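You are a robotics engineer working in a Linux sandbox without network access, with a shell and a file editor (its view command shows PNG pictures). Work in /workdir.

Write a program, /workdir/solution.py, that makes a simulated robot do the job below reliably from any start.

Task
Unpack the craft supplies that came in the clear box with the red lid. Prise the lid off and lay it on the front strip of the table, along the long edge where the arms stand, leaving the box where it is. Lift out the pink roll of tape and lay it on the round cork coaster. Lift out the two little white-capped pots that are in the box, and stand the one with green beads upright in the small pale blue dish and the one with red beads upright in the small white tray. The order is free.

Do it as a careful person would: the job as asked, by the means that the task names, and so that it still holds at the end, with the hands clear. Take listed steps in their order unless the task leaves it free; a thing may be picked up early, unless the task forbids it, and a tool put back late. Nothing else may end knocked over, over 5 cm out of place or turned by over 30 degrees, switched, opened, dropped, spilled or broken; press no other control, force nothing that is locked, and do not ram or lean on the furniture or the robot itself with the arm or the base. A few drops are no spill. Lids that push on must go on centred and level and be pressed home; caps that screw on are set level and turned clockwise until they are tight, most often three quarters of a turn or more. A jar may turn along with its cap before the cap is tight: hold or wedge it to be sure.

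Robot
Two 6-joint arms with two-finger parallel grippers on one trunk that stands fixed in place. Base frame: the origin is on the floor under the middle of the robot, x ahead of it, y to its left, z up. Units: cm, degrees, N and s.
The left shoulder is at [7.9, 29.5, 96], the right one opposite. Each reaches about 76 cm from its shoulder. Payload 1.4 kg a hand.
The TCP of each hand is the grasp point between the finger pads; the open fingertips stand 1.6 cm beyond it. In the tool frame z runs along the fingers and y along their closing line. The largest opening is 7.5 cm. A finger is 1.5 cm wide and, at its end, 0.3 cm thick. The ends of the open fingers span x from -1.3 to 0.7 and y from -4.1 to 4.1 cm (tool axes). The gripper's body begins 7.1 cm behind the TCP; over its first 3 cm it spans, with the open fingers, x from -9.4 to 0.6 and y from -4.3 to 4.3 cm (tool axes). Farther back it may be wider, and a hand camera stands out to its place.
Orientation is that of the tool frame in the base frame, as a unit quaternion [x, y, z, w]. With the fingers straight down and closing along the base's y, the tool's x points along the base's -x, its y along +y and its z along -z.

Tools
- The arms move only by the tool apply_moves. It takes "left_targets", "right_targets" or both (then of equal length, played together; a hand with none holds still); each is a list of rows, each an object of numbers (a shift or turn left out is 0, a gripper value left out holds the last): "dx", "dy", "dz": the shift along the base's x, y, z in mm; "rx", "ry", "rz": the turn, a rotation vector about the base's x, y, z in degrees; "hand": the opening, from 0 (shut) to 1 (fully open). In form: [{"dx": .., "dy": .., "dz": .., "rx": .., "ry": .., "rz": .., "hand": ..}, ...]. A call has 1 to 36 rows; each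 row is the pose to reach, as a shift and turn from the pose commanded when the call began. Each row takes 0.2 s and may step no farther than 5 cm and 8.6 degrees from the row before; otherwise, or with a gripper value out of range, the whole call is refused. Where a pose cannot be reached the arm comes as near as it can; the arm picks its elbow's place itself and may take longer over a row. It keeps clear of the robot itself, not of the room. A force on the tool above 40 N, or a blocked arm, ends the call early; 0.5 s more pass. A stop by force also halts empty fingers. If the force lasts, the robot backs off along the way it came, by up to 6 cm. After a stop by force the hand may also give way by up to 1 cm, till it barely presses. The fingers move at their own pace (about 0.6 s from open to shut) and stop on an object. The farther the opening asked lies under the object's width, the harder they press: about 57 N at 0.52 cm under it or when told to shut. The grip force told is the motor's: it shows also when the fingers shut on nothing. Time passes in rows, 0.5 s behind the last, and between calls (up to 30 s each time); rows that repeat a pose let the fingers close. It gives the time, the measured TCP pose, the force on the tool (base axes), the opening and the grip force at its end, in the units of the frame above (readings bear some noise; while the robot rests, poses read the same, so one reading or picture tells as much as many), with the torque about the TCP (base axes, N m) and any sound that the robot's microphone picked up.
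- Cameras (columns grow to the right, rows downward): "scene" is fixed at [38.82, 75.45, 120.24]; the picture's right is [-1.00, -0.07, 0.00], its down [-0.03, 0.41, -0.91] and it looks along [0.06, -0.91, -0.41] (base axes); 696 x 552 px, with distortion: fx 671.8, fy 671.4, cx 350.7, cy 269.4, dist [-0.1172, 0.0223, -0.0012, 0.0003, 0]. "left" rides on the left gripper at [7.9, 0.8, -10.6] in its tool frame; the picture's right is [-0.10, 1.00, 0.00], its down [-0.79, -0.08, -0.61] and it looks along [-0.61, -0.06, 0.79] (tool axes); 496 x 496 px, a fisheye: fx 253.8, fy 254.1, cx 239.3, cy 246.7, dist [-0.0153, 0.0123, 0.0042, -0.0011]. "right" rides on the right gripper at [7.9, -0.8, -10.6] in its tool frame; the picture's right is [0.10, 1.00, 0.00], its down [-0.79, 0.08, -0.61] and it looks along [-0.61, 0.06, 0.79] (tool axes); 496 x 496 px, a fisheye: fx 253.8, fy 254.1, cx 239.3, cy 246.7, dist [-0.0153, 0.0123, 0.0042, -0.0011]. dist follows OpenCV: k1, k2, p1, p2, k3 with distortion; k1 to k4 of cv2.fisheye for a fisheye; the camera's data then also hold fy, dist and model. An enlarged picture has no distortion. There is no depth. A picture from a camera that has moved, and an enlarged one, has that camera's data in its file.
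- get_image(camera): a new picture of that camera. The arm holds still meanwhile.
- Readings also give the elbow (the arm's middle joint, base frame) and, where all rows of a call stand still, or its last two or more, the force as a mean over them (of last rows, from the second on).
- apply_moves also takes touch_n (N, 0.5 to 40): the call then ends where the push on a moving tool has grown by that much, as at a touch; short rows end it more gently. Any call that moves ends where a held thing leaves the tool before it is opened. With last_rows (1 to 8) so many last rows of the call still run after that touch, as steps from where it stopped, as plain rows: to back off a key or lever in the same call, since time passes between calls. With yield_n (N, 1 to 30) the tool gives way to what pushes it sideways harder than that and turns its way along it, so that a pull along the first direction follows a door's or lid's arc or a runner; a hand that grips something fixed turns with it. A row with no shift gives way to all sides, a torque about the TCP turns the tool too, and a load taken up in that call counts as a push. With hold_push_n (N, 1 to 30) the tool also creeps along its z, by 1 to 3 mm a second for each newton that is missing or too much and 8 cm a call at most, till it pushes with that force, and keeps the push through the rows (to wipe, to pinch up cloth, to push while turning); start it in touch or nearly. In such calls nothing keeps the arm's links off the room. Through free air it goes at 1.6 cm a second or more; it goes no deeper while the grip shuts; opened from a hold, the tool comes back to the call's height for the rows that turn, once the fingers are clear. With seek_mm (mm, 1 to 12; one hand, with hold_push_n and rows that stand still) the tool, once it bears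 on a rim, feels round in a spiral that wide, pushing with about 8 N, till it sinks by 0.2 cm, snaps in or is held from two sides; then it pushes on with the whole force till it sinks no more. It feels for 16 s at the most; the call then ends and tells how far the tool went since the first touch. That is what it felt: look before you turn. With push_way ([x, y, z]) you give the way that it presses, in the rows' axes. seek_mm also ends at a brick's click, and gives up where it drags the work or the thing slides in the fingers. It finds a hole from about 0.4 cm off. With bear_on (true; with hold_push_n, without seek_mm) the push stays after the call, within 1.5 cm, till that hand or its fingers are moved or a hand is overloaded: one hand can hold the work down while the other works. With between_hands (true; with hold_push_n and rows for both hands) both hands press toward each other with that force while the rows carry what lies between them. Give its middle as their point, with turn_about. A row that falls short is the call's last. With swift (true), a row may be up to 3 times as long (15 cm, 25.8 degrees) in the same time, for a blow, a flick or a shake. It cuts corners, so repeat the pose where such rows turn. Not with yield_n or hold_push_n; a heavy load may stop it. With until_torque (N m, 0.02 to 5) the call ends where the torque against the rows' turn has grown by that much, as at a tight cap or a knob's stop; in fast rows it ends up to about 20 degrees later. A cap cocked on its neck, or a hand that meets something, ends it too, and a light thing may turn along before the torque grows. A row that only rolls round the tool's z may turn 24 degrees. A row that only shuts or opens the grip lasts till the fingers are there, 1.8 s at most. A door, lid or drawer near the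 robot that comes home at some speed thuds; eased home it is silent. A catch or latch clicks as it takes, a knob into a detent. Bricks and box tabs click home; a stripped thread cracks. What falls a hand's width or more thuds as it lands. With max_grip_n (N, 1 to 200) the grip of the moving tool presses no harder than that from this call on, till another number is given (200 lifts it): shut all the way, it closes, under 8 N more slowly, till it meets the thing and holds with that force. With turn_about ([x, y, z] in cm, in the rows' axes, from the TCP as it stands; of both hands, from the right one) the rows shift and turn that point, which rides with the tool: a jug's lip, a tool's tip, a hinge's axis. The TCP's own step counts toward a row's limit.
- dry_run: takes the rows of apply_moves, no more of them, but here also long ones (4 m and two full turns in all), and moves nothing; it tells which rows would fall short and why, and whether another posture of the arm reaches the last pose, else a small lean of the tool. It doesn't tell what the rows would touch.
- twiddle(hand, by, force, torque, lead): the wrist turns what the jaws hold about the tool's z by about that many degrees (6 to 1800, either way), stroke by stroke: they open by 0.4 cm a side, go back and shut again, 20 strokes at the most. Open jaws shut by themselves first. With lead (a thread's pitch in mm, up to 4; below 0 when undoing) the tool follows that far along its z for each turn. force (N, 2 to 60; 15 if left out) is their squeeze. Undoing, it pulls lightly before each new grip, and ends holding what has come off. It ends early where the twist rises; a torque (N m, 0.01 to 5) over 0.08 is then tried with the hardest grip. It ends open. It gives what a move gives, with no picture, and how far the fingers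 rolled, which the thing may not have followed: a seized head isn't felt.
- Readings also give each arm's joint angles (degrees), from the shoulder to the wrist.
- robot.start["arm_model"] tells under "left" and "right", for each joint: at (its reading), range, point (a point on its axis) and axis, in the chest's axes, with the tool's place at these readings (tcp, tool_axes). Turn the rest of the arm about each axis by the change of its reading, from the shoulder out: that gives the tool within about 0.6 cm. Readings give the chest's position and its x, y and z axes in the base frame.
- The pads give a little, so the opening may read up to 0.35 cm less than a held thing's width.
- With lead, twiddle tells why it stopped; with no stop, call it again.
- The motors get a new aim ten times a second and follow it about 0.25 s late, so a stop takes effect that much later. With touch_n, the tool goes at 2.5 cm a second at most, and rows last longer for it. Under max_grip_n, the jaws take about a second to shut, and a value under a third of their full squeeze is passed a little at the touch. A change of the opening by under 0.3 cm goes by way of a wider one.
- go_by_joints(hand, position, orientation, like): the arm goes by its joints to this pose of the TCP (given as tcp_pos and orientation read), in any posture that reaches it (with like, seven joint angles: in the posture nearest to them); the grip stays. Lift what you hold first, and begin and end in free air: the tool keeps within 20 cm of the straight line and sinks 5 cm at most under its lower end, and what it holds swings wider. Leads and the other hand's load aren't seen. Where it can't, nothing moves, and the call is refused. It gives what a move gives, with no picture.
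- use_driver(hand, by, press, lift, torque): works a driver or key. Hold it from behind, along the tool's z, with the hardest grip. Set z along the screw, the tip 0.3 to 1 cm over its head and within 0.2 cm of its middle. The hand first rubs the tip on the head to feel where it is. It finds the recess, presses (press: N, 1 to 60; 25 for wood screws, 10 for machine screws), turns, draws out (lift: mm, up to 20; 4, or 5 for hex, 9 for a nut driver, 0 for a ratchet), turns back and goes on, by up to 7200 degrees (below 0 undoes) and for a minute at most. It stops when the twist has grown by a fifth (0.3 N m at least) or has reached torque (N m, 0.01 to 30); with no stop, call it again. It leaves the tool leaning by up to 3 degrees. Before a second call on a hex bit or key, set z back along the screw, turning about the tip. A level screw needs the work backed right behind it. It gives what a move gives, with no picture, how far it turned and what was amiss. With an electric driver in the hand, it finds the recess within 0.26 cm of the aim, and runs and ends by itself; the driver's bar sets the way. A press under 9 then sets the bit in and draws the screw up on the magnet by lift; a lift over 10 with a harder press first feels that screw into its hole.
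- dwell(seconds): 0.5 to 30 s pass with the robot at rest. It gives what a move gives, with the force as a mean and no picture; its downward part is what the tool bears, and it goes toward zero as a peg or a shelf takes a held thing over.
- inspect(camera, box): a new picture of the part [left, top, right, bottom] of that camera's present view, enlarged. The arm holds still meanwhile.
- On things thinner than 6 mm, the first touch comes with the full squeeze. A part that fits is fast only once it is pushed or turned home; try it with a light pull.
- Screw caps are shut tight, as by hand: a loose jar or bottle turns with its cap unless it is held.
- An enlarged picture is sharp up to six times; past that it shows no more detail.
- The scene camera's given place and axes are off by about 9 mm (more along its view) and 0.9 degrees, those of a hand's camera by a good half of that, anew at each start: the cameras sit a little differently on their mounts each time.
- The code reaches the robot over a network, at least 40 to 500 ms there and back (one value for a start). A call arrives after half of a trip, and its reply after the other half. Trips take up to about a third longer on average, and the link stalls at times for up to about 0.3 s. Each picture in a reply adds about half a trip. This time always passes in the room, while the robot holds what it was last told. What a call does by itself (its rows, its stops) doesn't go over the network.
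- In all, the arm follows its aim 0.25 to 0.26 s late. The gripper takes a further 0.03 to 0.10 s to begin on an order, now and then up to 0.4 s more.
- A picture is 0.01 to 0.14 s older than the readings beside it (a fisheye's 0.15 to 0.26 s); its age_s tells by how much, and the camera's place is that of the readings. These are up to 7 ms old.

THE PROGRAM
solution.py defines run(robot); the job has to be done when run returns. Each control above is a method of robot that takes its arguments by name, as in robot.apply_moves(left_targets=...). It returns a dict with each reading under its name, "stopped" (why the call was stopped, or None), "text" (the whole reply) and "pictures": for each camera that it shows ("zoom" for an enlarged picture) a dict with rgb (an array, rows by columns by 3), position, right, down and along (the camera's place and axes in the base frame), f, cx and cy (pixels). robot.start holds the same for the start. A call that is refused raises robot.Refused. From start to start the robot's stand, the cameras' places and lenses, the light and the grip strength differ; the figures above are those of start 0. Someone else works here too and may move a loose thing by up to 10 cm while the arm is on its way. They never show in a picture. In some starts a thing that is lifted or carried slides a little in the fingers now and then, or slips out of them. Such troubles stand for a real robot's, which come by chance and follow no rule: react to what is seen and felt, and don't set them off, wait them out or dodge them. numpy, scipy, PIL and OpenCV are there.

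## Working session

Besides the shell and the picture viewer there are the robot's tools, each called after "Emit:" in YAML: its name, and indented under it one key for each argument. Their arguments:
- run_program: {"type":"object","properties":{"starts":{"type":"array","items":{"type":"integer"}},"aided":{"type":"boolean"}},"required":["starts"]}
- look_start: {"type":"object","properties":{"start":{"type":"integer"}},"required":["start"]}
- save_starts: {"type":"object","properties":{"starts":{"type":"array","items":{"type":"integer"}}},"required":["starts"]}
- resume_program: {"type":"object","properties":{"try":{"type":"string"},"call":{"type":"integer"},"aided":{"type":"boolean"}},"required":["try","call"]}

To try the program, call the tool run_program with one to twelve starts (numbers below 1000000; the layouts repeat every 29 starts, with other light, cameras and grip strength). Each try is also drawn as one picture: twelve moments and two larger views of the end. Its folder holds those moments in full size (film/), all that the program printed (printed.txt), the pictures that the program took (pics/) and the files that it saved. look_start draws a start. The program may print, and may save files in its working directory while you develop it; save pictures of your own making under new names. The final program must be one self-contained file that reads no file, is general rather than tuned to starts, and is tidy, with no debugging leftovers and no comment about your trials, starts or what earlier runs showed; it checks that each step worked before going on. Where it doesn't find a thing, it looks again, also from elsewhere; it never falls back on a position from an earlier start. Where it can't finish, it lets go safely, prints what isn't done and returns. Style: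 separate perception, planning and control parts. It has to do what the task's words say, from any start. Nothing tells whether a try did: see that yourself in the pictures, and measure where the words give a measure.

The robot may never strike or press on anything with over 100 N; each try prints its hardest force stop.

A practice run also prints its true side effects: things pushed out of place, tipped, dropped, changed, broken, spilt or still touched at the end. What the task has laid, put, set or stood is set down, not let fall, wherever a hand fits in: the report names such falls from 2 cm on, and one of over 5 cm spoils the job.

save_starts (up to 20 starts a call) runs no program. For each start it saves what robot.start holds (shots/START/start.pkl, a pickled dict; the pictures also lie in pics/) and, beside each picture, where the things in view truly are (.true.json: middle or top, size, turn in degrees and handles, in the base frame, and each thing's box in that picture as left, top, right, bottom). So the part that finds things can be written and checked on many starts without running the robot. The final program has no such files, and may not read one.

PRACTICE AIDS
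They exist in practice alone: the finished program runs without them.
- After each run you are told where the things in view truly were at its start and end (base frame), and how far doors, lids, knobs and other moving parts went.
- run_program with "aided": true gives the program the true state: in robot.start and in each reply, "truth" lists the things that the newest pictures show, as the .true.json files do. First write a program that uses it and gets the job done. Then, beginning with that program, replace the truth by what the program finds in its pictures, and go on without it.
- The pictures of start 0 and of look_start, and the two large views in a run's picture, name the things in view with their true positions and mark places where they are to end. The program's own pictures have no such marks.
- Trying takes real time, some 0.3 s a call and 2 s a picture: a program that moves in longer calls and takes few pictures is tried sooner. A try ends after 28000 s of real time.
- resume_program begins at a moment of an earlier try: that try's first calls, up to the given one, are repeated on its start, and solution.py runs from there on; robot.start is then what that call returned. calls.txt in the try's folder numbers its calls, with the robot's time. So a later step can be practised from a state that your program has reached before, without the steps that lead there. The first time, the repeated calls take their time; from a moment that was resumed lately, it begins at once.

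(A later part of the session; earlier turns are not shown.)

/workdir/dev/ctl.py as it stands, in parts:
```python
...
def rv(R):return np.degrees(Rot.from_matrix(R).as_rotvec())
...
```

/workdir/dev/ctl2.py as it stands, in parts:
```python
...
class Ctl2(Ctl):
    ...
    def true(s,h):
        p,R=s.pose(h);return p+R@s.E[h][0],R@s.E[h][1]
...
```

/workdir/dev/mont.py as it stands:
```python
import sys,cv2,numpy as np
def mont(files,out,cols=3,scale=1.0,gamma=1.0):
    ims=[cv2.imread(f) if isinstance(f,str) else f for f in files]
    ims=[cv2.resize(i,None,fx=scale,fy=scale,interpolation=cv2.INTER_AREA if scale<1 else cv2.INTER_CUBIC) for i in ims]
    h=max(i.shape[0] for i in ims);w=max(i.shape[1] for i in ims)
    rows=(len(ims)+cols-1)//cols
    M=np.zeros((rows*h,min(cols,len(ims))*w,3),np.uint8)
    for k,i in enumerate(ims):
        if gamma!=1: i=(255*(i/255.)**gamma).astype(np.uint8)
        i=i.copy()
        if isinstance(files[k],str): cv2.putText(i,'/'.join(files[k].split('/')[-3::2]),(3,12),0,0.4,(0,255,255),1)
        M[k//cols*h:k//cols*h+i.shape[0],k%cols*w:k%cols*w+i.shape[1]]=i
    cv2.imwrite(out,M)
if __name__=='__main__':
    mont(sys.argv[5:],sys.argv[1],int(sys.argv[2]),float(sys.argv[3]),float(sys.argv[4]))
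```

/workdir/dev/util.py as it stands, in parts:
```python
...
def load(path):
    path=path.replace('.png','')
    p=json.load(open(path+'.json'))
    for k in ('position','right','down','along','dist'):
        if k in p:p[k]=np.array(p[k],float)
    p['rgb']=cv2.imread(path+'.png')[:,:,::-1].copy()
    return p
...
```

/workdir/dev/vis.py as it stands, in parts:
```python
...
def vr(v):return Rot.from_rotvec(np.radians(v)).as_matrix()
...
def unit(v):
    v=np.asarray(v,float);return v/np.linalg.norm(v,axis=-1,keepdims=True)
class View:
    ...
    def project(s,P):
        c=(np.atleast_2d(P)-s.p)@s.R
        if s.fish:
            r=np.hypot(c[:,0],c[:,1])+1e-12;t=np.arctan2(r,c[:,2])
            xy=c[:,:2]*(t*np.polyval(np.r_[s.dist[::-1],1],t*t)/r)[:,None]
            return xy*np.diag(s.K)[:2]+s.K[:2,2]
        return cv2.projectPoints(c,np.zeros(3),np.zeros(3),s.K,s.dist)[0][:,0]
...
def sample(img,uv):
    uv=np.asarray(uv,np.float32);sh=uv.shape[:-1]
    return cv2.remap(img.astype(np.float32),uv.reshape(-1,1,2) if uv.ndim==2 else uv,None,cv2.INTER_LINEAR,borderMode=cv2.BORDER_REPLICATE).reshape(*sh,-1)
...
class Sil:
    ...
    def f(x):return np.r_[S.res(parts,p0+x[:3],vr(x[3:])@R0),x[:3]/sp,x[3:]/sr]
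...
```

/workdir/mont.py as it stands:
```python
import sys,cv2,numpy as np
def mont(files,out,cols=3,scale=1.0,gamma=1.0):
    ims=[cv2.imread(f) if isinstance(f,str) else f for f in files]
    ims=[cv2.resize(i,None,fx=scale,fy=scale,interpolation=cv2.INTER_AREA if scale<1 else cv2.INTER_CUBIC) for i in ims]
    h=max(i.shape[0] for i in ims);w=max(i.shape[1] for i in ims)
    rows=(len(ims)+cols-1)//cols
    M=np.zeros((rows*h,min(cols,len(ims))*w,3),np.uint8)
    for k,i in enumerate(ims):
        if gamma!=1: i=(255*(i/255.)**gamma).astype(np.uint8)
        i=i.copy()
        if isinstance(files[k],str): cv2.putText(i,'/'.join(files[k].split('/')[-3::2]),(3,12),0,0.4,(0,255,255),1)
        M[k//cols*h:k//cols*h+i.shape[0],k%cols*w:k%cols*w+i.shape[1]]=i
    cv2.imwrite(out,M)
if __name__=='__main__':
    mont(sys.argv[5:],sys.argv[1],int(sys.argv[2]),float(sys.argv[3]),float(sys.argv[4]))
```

View /tmp/m.png

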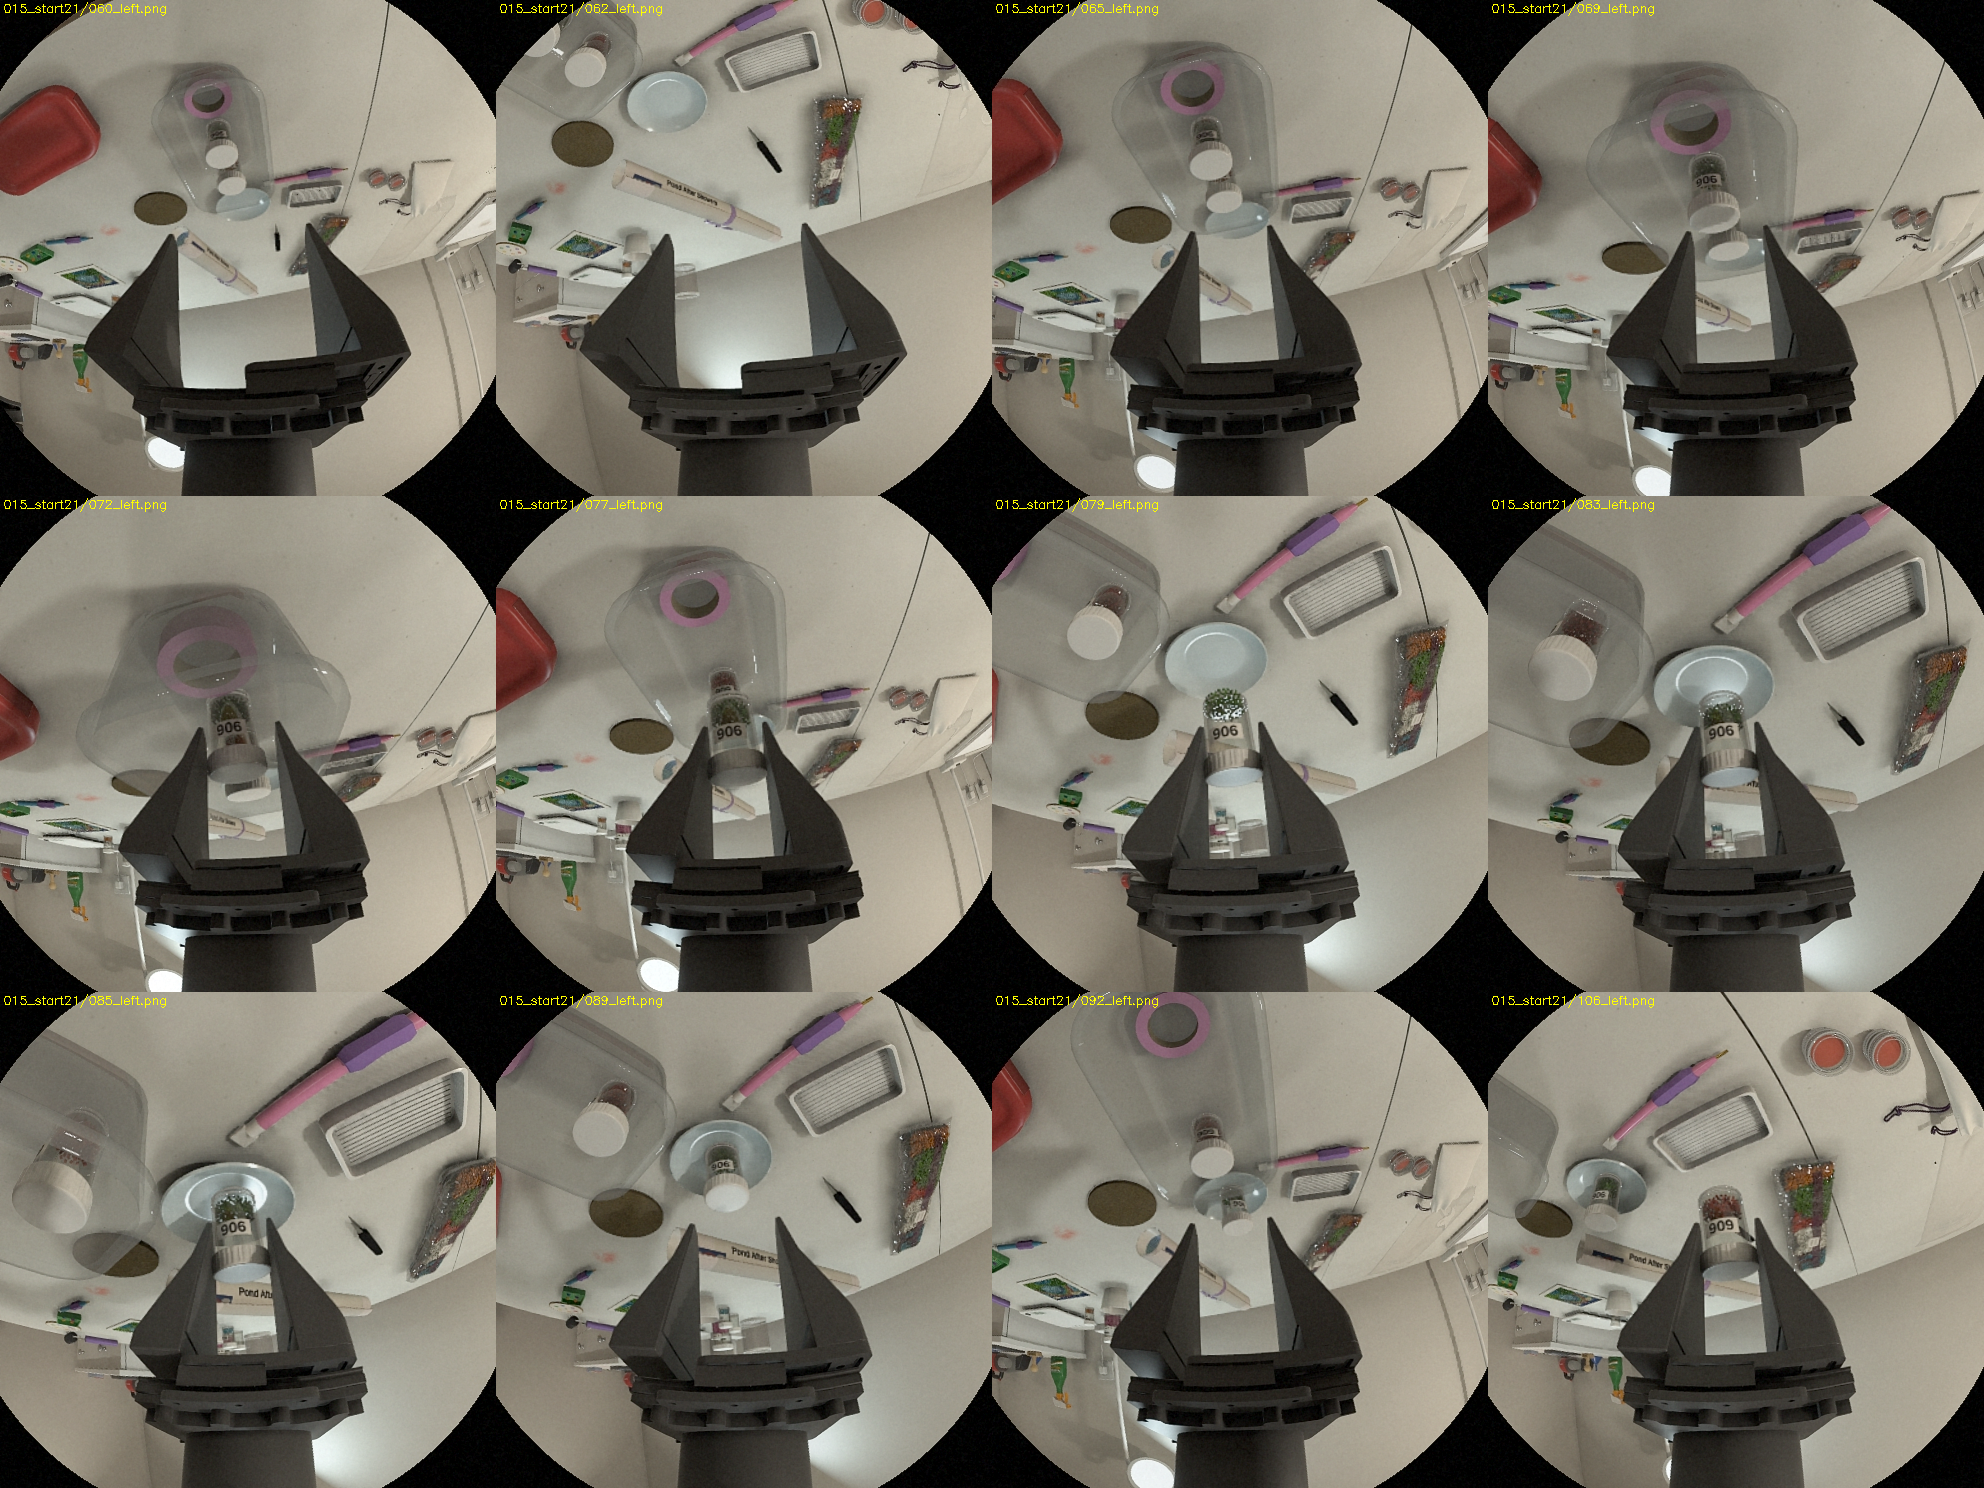

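View /tmp/m2.png

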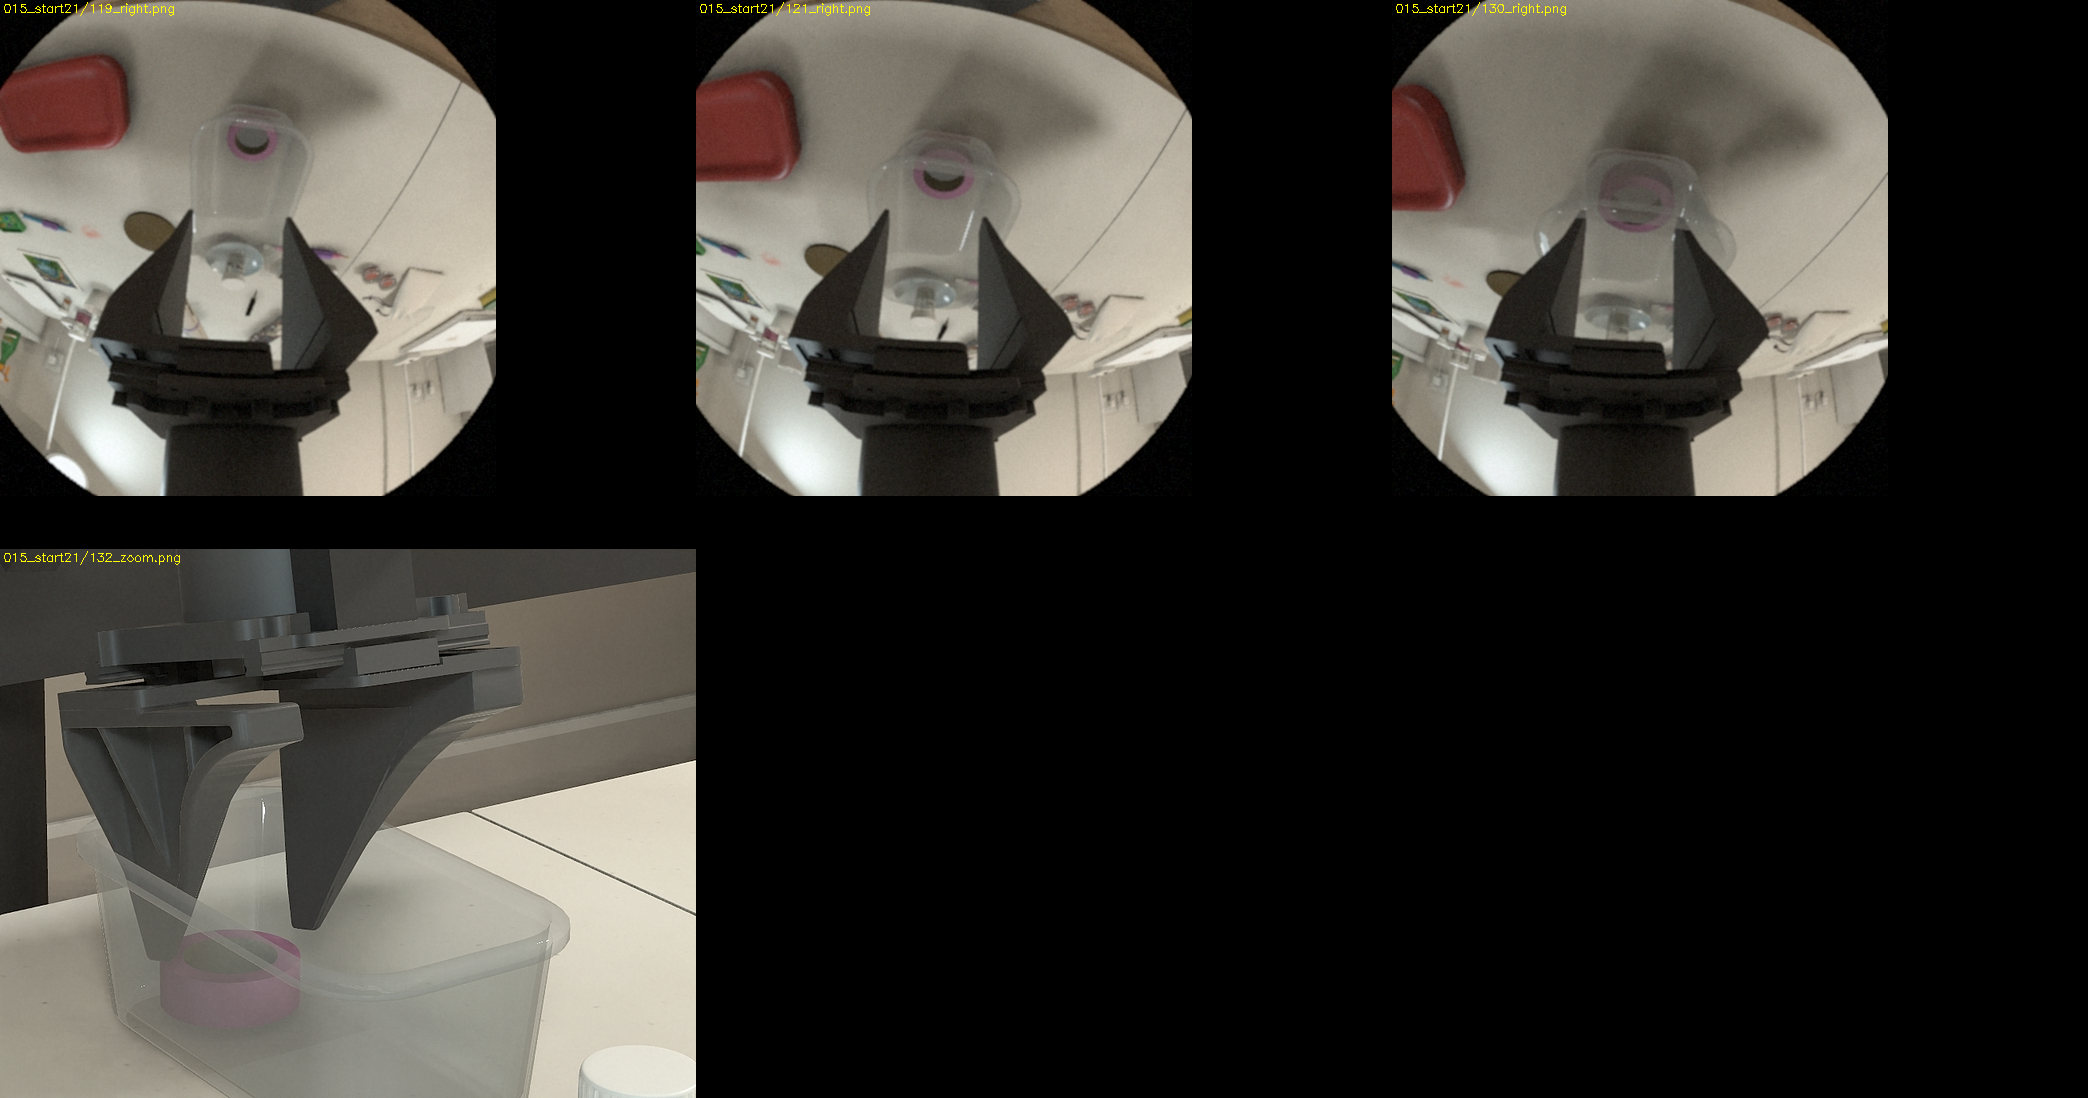

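```bash
cd /workdir; cat > /tmp/f.py <<'E'
import sys;sys.path.insert(0,'dev')
from ctl2 import *
import cv2
from mont import mont
ims=[]
for s in range(0,12):
    st=pickle.load(open(f'shots/{s}/start.pkl','rb'))
    h=['left','right'][s%2]
    v=View(st['pictures'][h]);p=np.array(st[h+'_tcp_pos']);R=Rot.from_quat(st[h+'_orientation']).as_matrix();o=st[h+'_opening']
    k=3;im=cv2.resize((255*(v.rgb[:,:,::-1]/255.)**.6).astype(np.uint8),None,fx=k,fy=k,interpolation=cv2.INTER_CUBIC)
    for sg in(1,-1):
        for P in ([[.2,o/2,-4],[.2,o/2,1.6],[.2,o/2+.3,1.6],[.2,o/2+.3+.32*5.6,-4]],[[.2,o/2,1.6],[-.8,o/2,1.6],[-3,o/2,-2]]):
            uv=v.project((np.array(P)*[1,sg,1])@R.T+p)
            cv2.polylines(im,[np.round(((uv+.5)*k-.5)*16).astype(np.int32)],False,(0,255,0),1,cv2.LINE_AA,4)
    ims.append(im[195*k:300*k,135*k:355*k])
    print(s,h,(v.p-p)@R,rv(R.T@v.R),v.K[0,0],v.K[:2,2],o)
mont(ims,'/tmp/m.png',3)
import json
for t in json.load(open('runs/015_start21/pics/060_left.true.json'))['things'] if __import__('os').path.exists('runs/015_start21/pics/060_left.true.json') else []:print(t)
E
PYTHONDONTWRITEBYTECODE=1 python3 -c "import sys;sys.path.insert(0,'.');exec(open('/tmp/f.py').read())"
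```

```text
0 left [  7.98   0.86 -10.72] [-28.32 -31.33  91.82] 253.8 [239.3 246.7] 7.49
1 right [  7.88  -0.7  -10.61] [-30.61 -27.74  81.12] 253.8 [239.3 246.7] 7.51
2 left [  7.89   0.76 -10.68] [-28.46 -31.3   91.76] 253.8 [239.3 246.7] 7.5
3 right [  8.01  -0.8  -10.62] [-30.62 -27.83  80.95] 253.8 [239.3 246.7] 7.5
4 left [  7.86   0.7  -10.69] [-28.43 -31.34  91.75] 253.8 [239.3 246.7] 7.5
5 right [  7.88  -0.74 -10.59] [-30.71 -27.71  81.2 ] 253.8 [239.3 246.7] 7.5
6 left [  7.89   0.76 -10.67] [-28.55 -31.38  91.82] 253.8 [239.3 246.7] 7.49
7 right [  7.96  -0.85 -10.63] [-30.64 -27.77  81.1 ] 253.8 [239.3 246.7] 7.49
8 left [  7.92   0.85 -10.68] [-28.43 -31.54  91.82] 253.8 [239.3 246.7] 7.49
9 right [  7.9   -0.86 -10.61] [-30.55 -27.7   81.14] 253.8 [239.3 246.7] 7.5
10 left [  7.87   0.73 -10.47] [-28.47 -31.34  91.7 ] 253.8 [239.3 246.7] 7.49
11 right [  7.88  -0.84 -10.63] [-30.54 -27.71  81.15] 253.8 [239.3 246.7] 7.5
```

View /tmp/m.png

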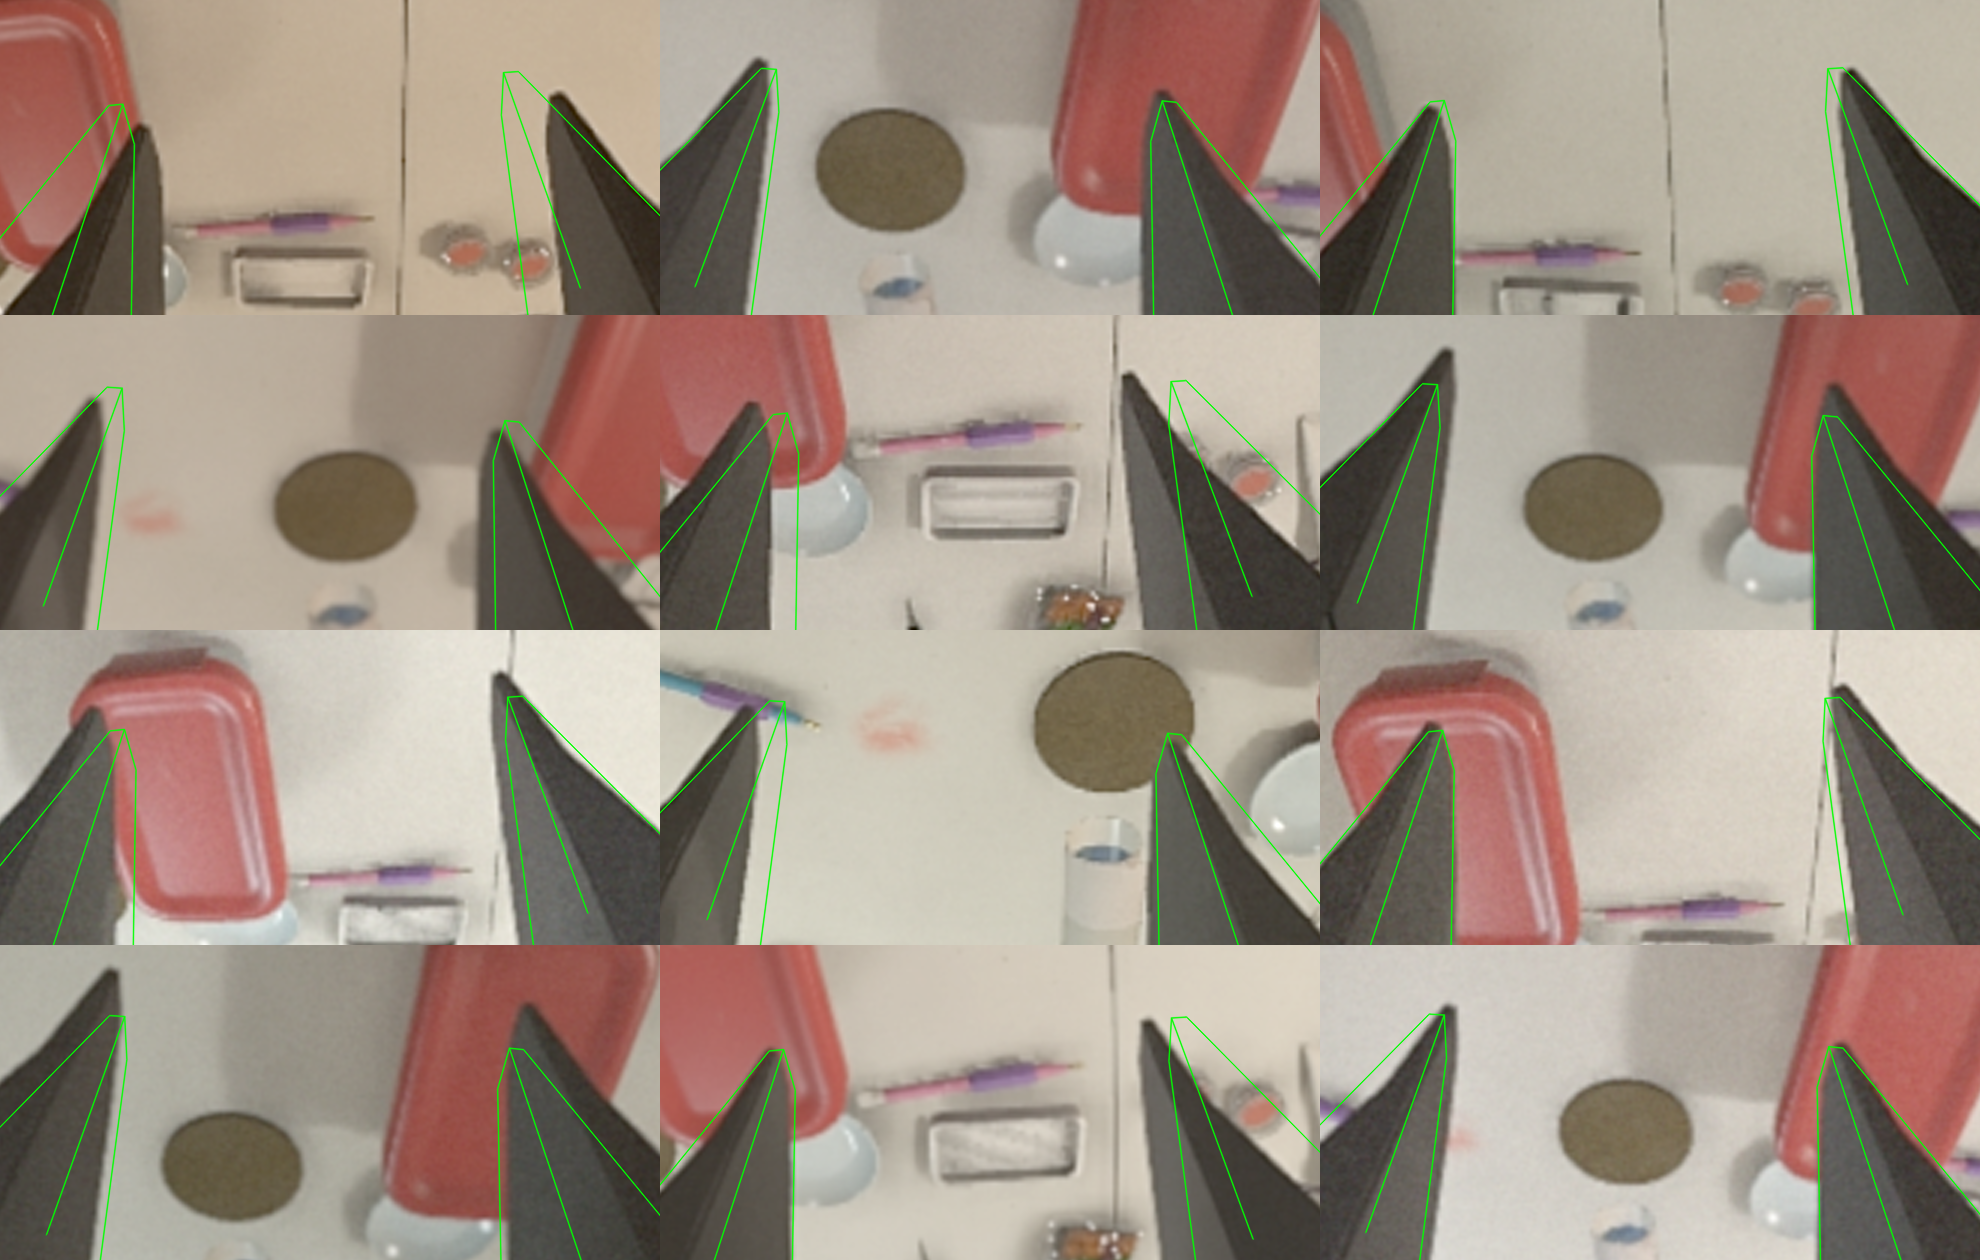

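```bash
cd /workdir; cat > dev/edge.py <<'E'
from vis import *
def poly(V,step=.25):
    V=np.asarray(V,float)
    return np.vstack([np.linspace(a,b,n+1)[:-1]+(b-a)/n/2 for a,b in zip(V,V[1:]) for n in [max(1,int(np.linalg.norm(b-a)/step))]])
def snap(img,uv,n,reach):
    s=np.arange(-reach,reach+.01,.5)
    pr=sample(img,uv[:,None]+n[:,None]*s[None,:,None])[...,0]
    g=np.gradient(pr,.5,axis=1);k=np.clip(np.argmax(g,1),1,len(s)-2);i=np.arange(len(uv))
    a,b,c=g[i,k-1],g[i,k],g[i,k+1]
    off=s[k]+.5*np.clip(.5*(a-c)/np.minimum(a-2*b+c,-1e-6),-1,1)
    return uv+n*off[:,None],b
E
cat > /tmp/f.py <<'E'
import sys;sys.path[:0]=['dev','.']
from ctl2 import *
from edge import *
from mont import mont
def verts(m,o,sg):
    V=np.array([[m[0],m[1],-5],[m[0],m[2],-2.5],[m[0],m[3],0],[m[4],m[5],1.6],[m[4],0,1.6],[m[6],0,1.6],[m[7],0,0],[m[8],0,-2],[m[9],0,-4]])
    V[:,1]=sg*(V[:,1]+o/2);return V
NS=[8,8,6,2,3,6,6,6]
def cont(m,o):
    P=[];T=[]
    for sg in(1,-1):
        V=verts(m,o,sg)
        for a,b,n in zip(V,V[1:],NS):
            P.append(a+(b-a)*((np.arange(n)+.5)/n)[:,None]);T.append(np.tile(-sg*unit(b-a),(n,1)))
    return np.vstack(P),np.vstack(T)
def pr(d,x,P):
    v,p,R,o,img=d;c=(v.p-p)@R
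    return v.project(((P-c-x[:3])@vr(x[3:])+c)@R.T+p)
def nrm(d,x,P,T):
    uv=pr(d,x,P);t=unit(pr(d,x,P+.02*T)-uv);return uv,np.c_[-t[:,1],t[:,0]]
D=[]
for s in range(29):
    st=pickle.load(open(f'shots/{s}/start.pkl','rb'))
    for h in('left','right'):
        v=View(st['pictures'][h]);img=cv2.GaussianBlur(v.rgb[...,0].astype(np.float32),(0,0),.8)
        D.append((v,np.array(st[h+'_tcp_pos']),Rot.from_quat(st[h+'_orientation']).as_matrix(),st[h+'_opening'],img))
m=np.array([.4,2.4,1.55,.75,.2,.25,-.8,-1.75,-3,-4.3]);m0=m.copy()
X=[]
P,T=cont(m,7.5)
for d in D:
    uv,n=nrm(d,np.zeros(6),P,T);lg=np.log(cv2.GaussianBlur(d[4],(0,0),1.5)+10)
    S=np.array([(a,b) for a in range(-26,27,2) for b in range(-26,27,2)])
    sc=np.clip(sample(lg,uv+3*n+S[:,None])-sample(lg,uv-3*n+S[:,None]),-.4,.4).mean((1,2));sh=S[sc.argmax()]
    X.append(least_squares(lambda x:np.r_[(pr(d,x,P)-uv-sh).ravel()*.2,x/.3],np.zeros(6)).x)
X=np.array(X)
for it,reach in enumerate((6,4,3,3,2,2)):
    tg=[];P,T=cont(m,7.5)
    for d,x in zip(D,X):
        uv,n=nrm(d,x,P,T);tg.append((snap(d[4],uv,n,reach)[0],n))
    def res(i,m,x):return np.r_[((pr(D[i],x,cont(m,7.5)[0])-tg[i][0])*tg[i][1]).sum(1)/.6,x/.3]
    for _ in range(2):
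        A=np.diag(np.r_[np.full(10,1/.3**2),np.zeros(X.size)]);b=np.r_[(m0-m)/.3**2,np.zeros(X.size)];rs=[]
        for i in range(len(D)):
            z=np.r_[m,X[i]];r=res(i,m,X[i]);J=np.array([(res(i,*np.split(z+1e-4*e,[10]))-r)/1e-4 for e in np.eye(16)]).T
            w=np.r_[1/(1+r[:-6]**2),np.ones(6)];k=np.r_[0:10,10+6*i:16+6*i]
            A[np.ix_(k,k)]+=J.T@(J*w[:,None]);b[k]-=J.T@(w*r);rs.append(r[:-6]*.6)
        dz=np.linalg.solve(A,b);m=m+dz[:10];X=X+dz[10:].reshape(-1,6)
    print(m,np.median(np.abs(rs)),X.std(0))
print(np.median(np.abs(rs),1).round(2));print(np.mean(rs,0).round(1));print(X[0::2].mean(0),X[1::2].mean(0))
print(repr(verts(m,0,1).round(2)))
pickle.dump((m,X),open('/tmp/mount.pkl','wb'))
E
time python3 /tmp/f.py
```

```text
[ 0.16  2.49  1.6   0.83  0.02  0.26 -0.99 -1.79 -3.13 -4.4 ] 3.282361052986773 [0.55 1.08 0.47 0.3  0.24 0.2 ]
[ 0.16  2.5   1.57  0.84  0.02  0.24 -1.01 -1.75 -3.13 -4.42] 2.352360694715763 [0.56 1.09 0.47 0.31 0.22 0.23]
[ 0.14  2.53  1.58  0.87  0.02  0.23 -1.02 -1.74 -3.12 -4.41] 1.8119032030297535 [0.58 1.09 0.46 0.3  0.23 0.25]
[ 0.11  2.54  1.58  0.89  0.01  0.24 -1.05 -1.71 -3.12 -4.4 ] 1.80071029722262 [0.59 1.09 0.45 0.31 0.22 0.25]
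[ 0.1   2.54  1.58  0.89 -0.01  0.25 -1.05 -1.69 -3.08 -4.41] 1.5387626140592507 [0.6  1.09 0.45 0.33 0.2  0.26]
[ 0.11  2.53  1.57  0.89 -0.01  0.26 -1.06 -1.69 -3.06 -4.42] 1.5267792450089863 [0.6  1.1  0.45 0.32 0.22 0.27]
[1.25 1.44 1.65 1.24 1.49 1.77 1.68 1.45 1.5  1.74 1.09 1.68 1.49 1.8  1.14 1.15 1.72 1.73 1.48 1.1  1.29 1.44 1.2  1.69 1.52 1.55 1.54 1.53 1.13 1.79 1.2  1.25 1.64 1.56 1.23 1.34 1.73 1.4  1.74
 1.54 1.17 1.73 1.2  1.21 1.7  1.45 1.08 1.63 1.49 1.64 1.65 1.11 1.46 1.82 1.38 1.33 1.75 1.56]
[ 0.1  0.1 -0.1  0.2 -0.1 -0.2 -0.  -0.  -0.4 -0.   0.3  0.3  0.3  0.4  0.1 -0.   0.2  0.2 -0.2 -0.2  0.4  0.1  0.1 -0.  -0.1 -0.   0.2  0.3  0.1  0.1 -0.1 -0.   0.5 -0.  -0.   0.2  0.2  0.   0.1
 -0.3  0.1 -0.  -0.1  0.1  0.   0.1 -0.   0.1 -0.  -0.  -0.3 -0.3 -0.2  0.2  0.2  0.1  0.1  0.   0.2  0.2 -0.4 -0.1 -0.3 -0.2 -0.2 -0.2  0.2  0.2  0.2 -0.1 -0.2 -0.  -0.   0.1 -0.2 -0.3 -0.4  0.
  0.2  0.3 -0.1  0.1  0.1  0.  -0.2  0.   0.2  0.1  0.2  0.2]
[ 0.14  0.36  0.17 -0.04 -0.02 -0.09] [-0.11 -0.13  0.05 -0.02  0.06  0.08]
array([[ 0.11,  2.53, -5.  ],
       [ 0.11,  1.57, -2.5 ],
       [ 0.11,  0.89,  0.  ],
       [-0.01,  0.26,  1.6 ],
       [-0.01,  0.  ,  1.6 ],
       [-1.06,  0.  ,  1.6 ],
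       [-1.69,  0.  ,  0.  ],
       [-3.06,  0.  , -2.  ],
       [-4.42,  0.  , -4.  ]])
real	0m7.307s
user	0m6.946s
sys	0m0.280s
```

```bash
cd /workdir; sed -i 's/np.tile(-sg\*unit/np.tile(sg*unit/' /tmp/f.py; python3 /tmp/f.py
```

```text
[ 0.86  2.09  1.07  0.2   0.56  0.24 -0.51 -1.84 -3.12 -4.42] 0.5037596209009685 [0.31 0.3  0.47 0.34 0.51 0.16]
[ 0.81  2.16  1.08  0.32  0.61  0.29 -0.5  -1.88 -3.13 -4.48] 0.24117275378471414 [0.38 0.31 0.48 0.3  0.21 0.19]
[ 0.81  2.16  1.08  0.34  0.61  0.29 -0.5  -1.87 -3.13 -4.49] 0.237339361364029 [0.39 0.3  0.5  0.3  0.22 0.19]
[ 0.82  2.14  1.06  0.33  0.61  0.29 -0.49 -1.87 -3.13 -4.49] 0.23246040916591024 [0.38 0.3  0.5  0.3  0.23 0.18]
[ 0.83  2.13  1.05  0.33  0.6   0.29 -0.49 -1.87 -3.12 -4.49] 0.22493134198753267 [0.39 0.3  0.5  0.3  0.23 0.19]
[ 0.84  2.13  1.05  0.32  0.61  0.29 -0.49 -1.87 -3.12 -4.48] 0.2230686192648812 [0.39 0.3  0.5  0.31 0.23 0.19]
[0.19 0.22 0.17 0.18 0.15 0.29 0.18 0.2  0.21 0.21 0.21 0.19 0.26 0.26 0.23 0.21 0.25 0.24 0.24 0.22 0.26 0.25 0.22 0.23 0.22 0.2  0.21 0.22 0.15 0.16 0.21 0.23 0.28 0.21 0.24 0.19 0.19 0.21 0.23
 0.15 0.19 0.3  0.2  0.27 0.18 0.23 0.21 0.26 0.2  0.23 0.23 0.22 0.21 0.24 0.94 0.18 0.26 0.28]
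[ 0.2  0.  -0.1 -0.1 -0.2 -0.3 -0.4 -0.4 -0.2  0.3  0.8  1.5  1.3  0.7  0.1 -0.3 -0.5 -0.4 -0.2 -0.   0.1  0.2 -0.   0.1  0.2 -0.2 -0.1  0.  -0.  -0.1 -0.  -0.2 -0.1  0.   0.  -0.  -0.1 -0.  -0.1
 -0.1 -0.   0.   0.2 -0.   0.1  0.3  0.1  0.  -0.1 -0.1 -0.2 -0.3 -0.3 -0.1  0.5  1.   1.6  1.5  0.8  0.3 -0.3 -0.4 -0.3 -0.2 -0.   0.   0.2 -0.1  0.1  0.1 -0.1 -0.1  0.1 -0.  -0.  -0.1 -0.1 -0.
  0.   0.   0.   0.   0.   0.   0.1  0.1  0.1  0.2  0.1 -0. ]
[ 0.04  0.14  0.15 -0.22  0.1   0.08] [-0.07  0.02  0.04  0.01  0.03 -0.07]
array([[ 0.84,  2.13, -5.  ],
       [ 0.84,  1.05, -2.5 ],
       [ 0.84,  0.32,  0.  ],
       [ 0.61,  0.29,  1.6 ],
       [ 0.61,  0.  ,  1.6 ],
       [-0.49,  0.  ,  1.6 ],
       [-1.87,  0.  ,  0.  ],
       [-3.12,  0.  , -2.  ],
       [-4.48,  0.  , -4.  ]])
```

```bash
cd /workdir; python3 - <<'E'
s=open('/tmp/f.py').read()
s=s.replace("V=np.array([[m[0],m[1],-5],[m[0],m[2],-2.5],[m[0],m[3],0],[m[4],m[5],1.6],[m[4],0,1.6],[m[6],0,1.6],[m[7],0,0],[m[8],0,-2],[m[9],0,-4]])",
"V=np.array([[.6,m[0],-5],[.6,m[1],-2.8],[.6,m[2],-1.6],[.6,m[3],0],[m[4],m[5],1.6],[m[4],0,1.6],[m[6],0,1.6],[m[7],0,0],[m[8],0,-2],[m[9],0,-4]])")
s=s.replace("NS=[8,8,6,2,3,6,6,6]","NS=[8,5,6,6,2,3,6,6,6]").replace("m=np.array([.4,2.4,1.55,.75,.2,.25,-.8,-1.75,-3,-4.3])","m=np.array([2.3,1.3,.85,.5,.6,.25,-.5,-1.8,-3.1,-4.4])").replace("(6,4,3,3,2,2)","(8,6,4,3,3,2,2)")
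open('/tmp/f.py','w').write(s)
E
python3 /tmp/f.py | tail -18; python3 - <<'E'
import pickle
st=pickle.load(open('/workdir/shots/0/start.pkl','rb'))
print([k for k in st]); print(st['arm_model'].keys()); print(st['chest position'],st['chest axes']); print(st['pictures']['left'].keys())
E
```

```text
[ 2.06  1.15  0.63  0.32  0.32  0.27 -0.76 -2.14 -3.4  -4.74] 0.1417151021804645 [0.39 0.29 0.53 0.3  0.24 0.18]
[ 2.06  1.15  0.63  0.32  0.32  0.27 -0.76 -2.14 -3.4  -4.74] 0.14136327175501284 [0.39 0.29 0.53 0.3  0.24 0.18]
[0.12 0.13 0.13 0.11 0.11 0.22 0.13 0.12 0.18 0.15 0.16 0.12 0.17 0.16 0.16 0.14 0.15 0.14 0.15 0.15 0.16 0.15 0.16 0.14 0.17 0.12 0.14 0.15 0.14 0.12 0.09 0.12 0.2  0.13 0.18 0.12 0.12 0.1  0.15
 0.14 0.15 0.22 0.12 0.19 0.12 0.13 0.12 0.17 0.13 0.15 0.1  0.22 0.16 0.13 0.16 0.13 0.13 0.13]
[-0.  -0.1 -0.1 -0.  -0.  -0.   0.1  0.   0.  -0.1 -0.1 -0.2 -0.3  0.   0.2  0.1  0.1 -0.  -0.1 -0.1 -0.1 -0.1 -0.1 -0.1  0.1 -0.   0.1  0.2 -0.1  0.   0.  -0.1 -0.1 -0.1 -0.1 -0.1 -0.  -0.  -0.1
 -0.  -0.  -0.1 -0.  -0.   0.   0.1 -0.1  0.1 -0.  -0.1 -0.  -0.1  0.   0.   0.1  0.   0.  -0.  -0.1 -0.1 -0.2  0.1  0.2  0.2  0.1  0.1 -0.  -0.  -0.  -0.  -0.  -0.1  0.1 -0.1  0.1  0.2  0.   0.
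  0.1 -0.  -0.  -0.1 -0.  -0.   0.1  0.  -0.   0.   0.   0.   0.1  0.1  0.1  0.2 -0.1  0.1]
[-0.24  0.12  0.18 -0.24  0.04  0.04] [-0.34  0.02  0.03  0.03 -0.02 -0.06]
array([[ 0.6 ,  2.06, -5.  ],
       [ 0.6 ,  1.15, -2.8 ],
       [ 0.6 ,  0.63, -1.6 ],
       [ 0.6 ,  0.32,  0.  ],
       [ 0.32,  0.27,  1.6 ],
       [ 0.32,  0.  ,  1.6 ],
       [-0.76,  0.  ,  1.6 ],
       [-2.14,  0.  ,  0.  ],
       [-3.4 ,  0.  , -2.  ],
       [-4.74,  0.  , -4.  ]])
['stopped', 'text', 'time', 'left_tcp_pos', 'left_orientation', 'left_ft_force', 'left_torque', 'left_opening', 'left_grip_force', 'left_joint angles', 'left_elbow', 'right_tcp_pos', 'right_orientation', 'right_ft_force', 'right_torque', 'right_opening', 'right_grip_force', 'right_joint angles', 'right_elbow', 'chest position', 'chest axes', 'pictures', 'arm_model']
dict_keys(['left', 'right'])
[-0.0, 0.01, 96.0] [[1.0, -0.0002, 0.0], [0.0002, 1.0, 0.0], [0.0, 0.0, 1.0]]
dict_keys(['position', 'right', 'down', 'along', 'f', 'cx', 'cy', 'fy', 'dist', 'model', 'age_s', 'rgb'])
```

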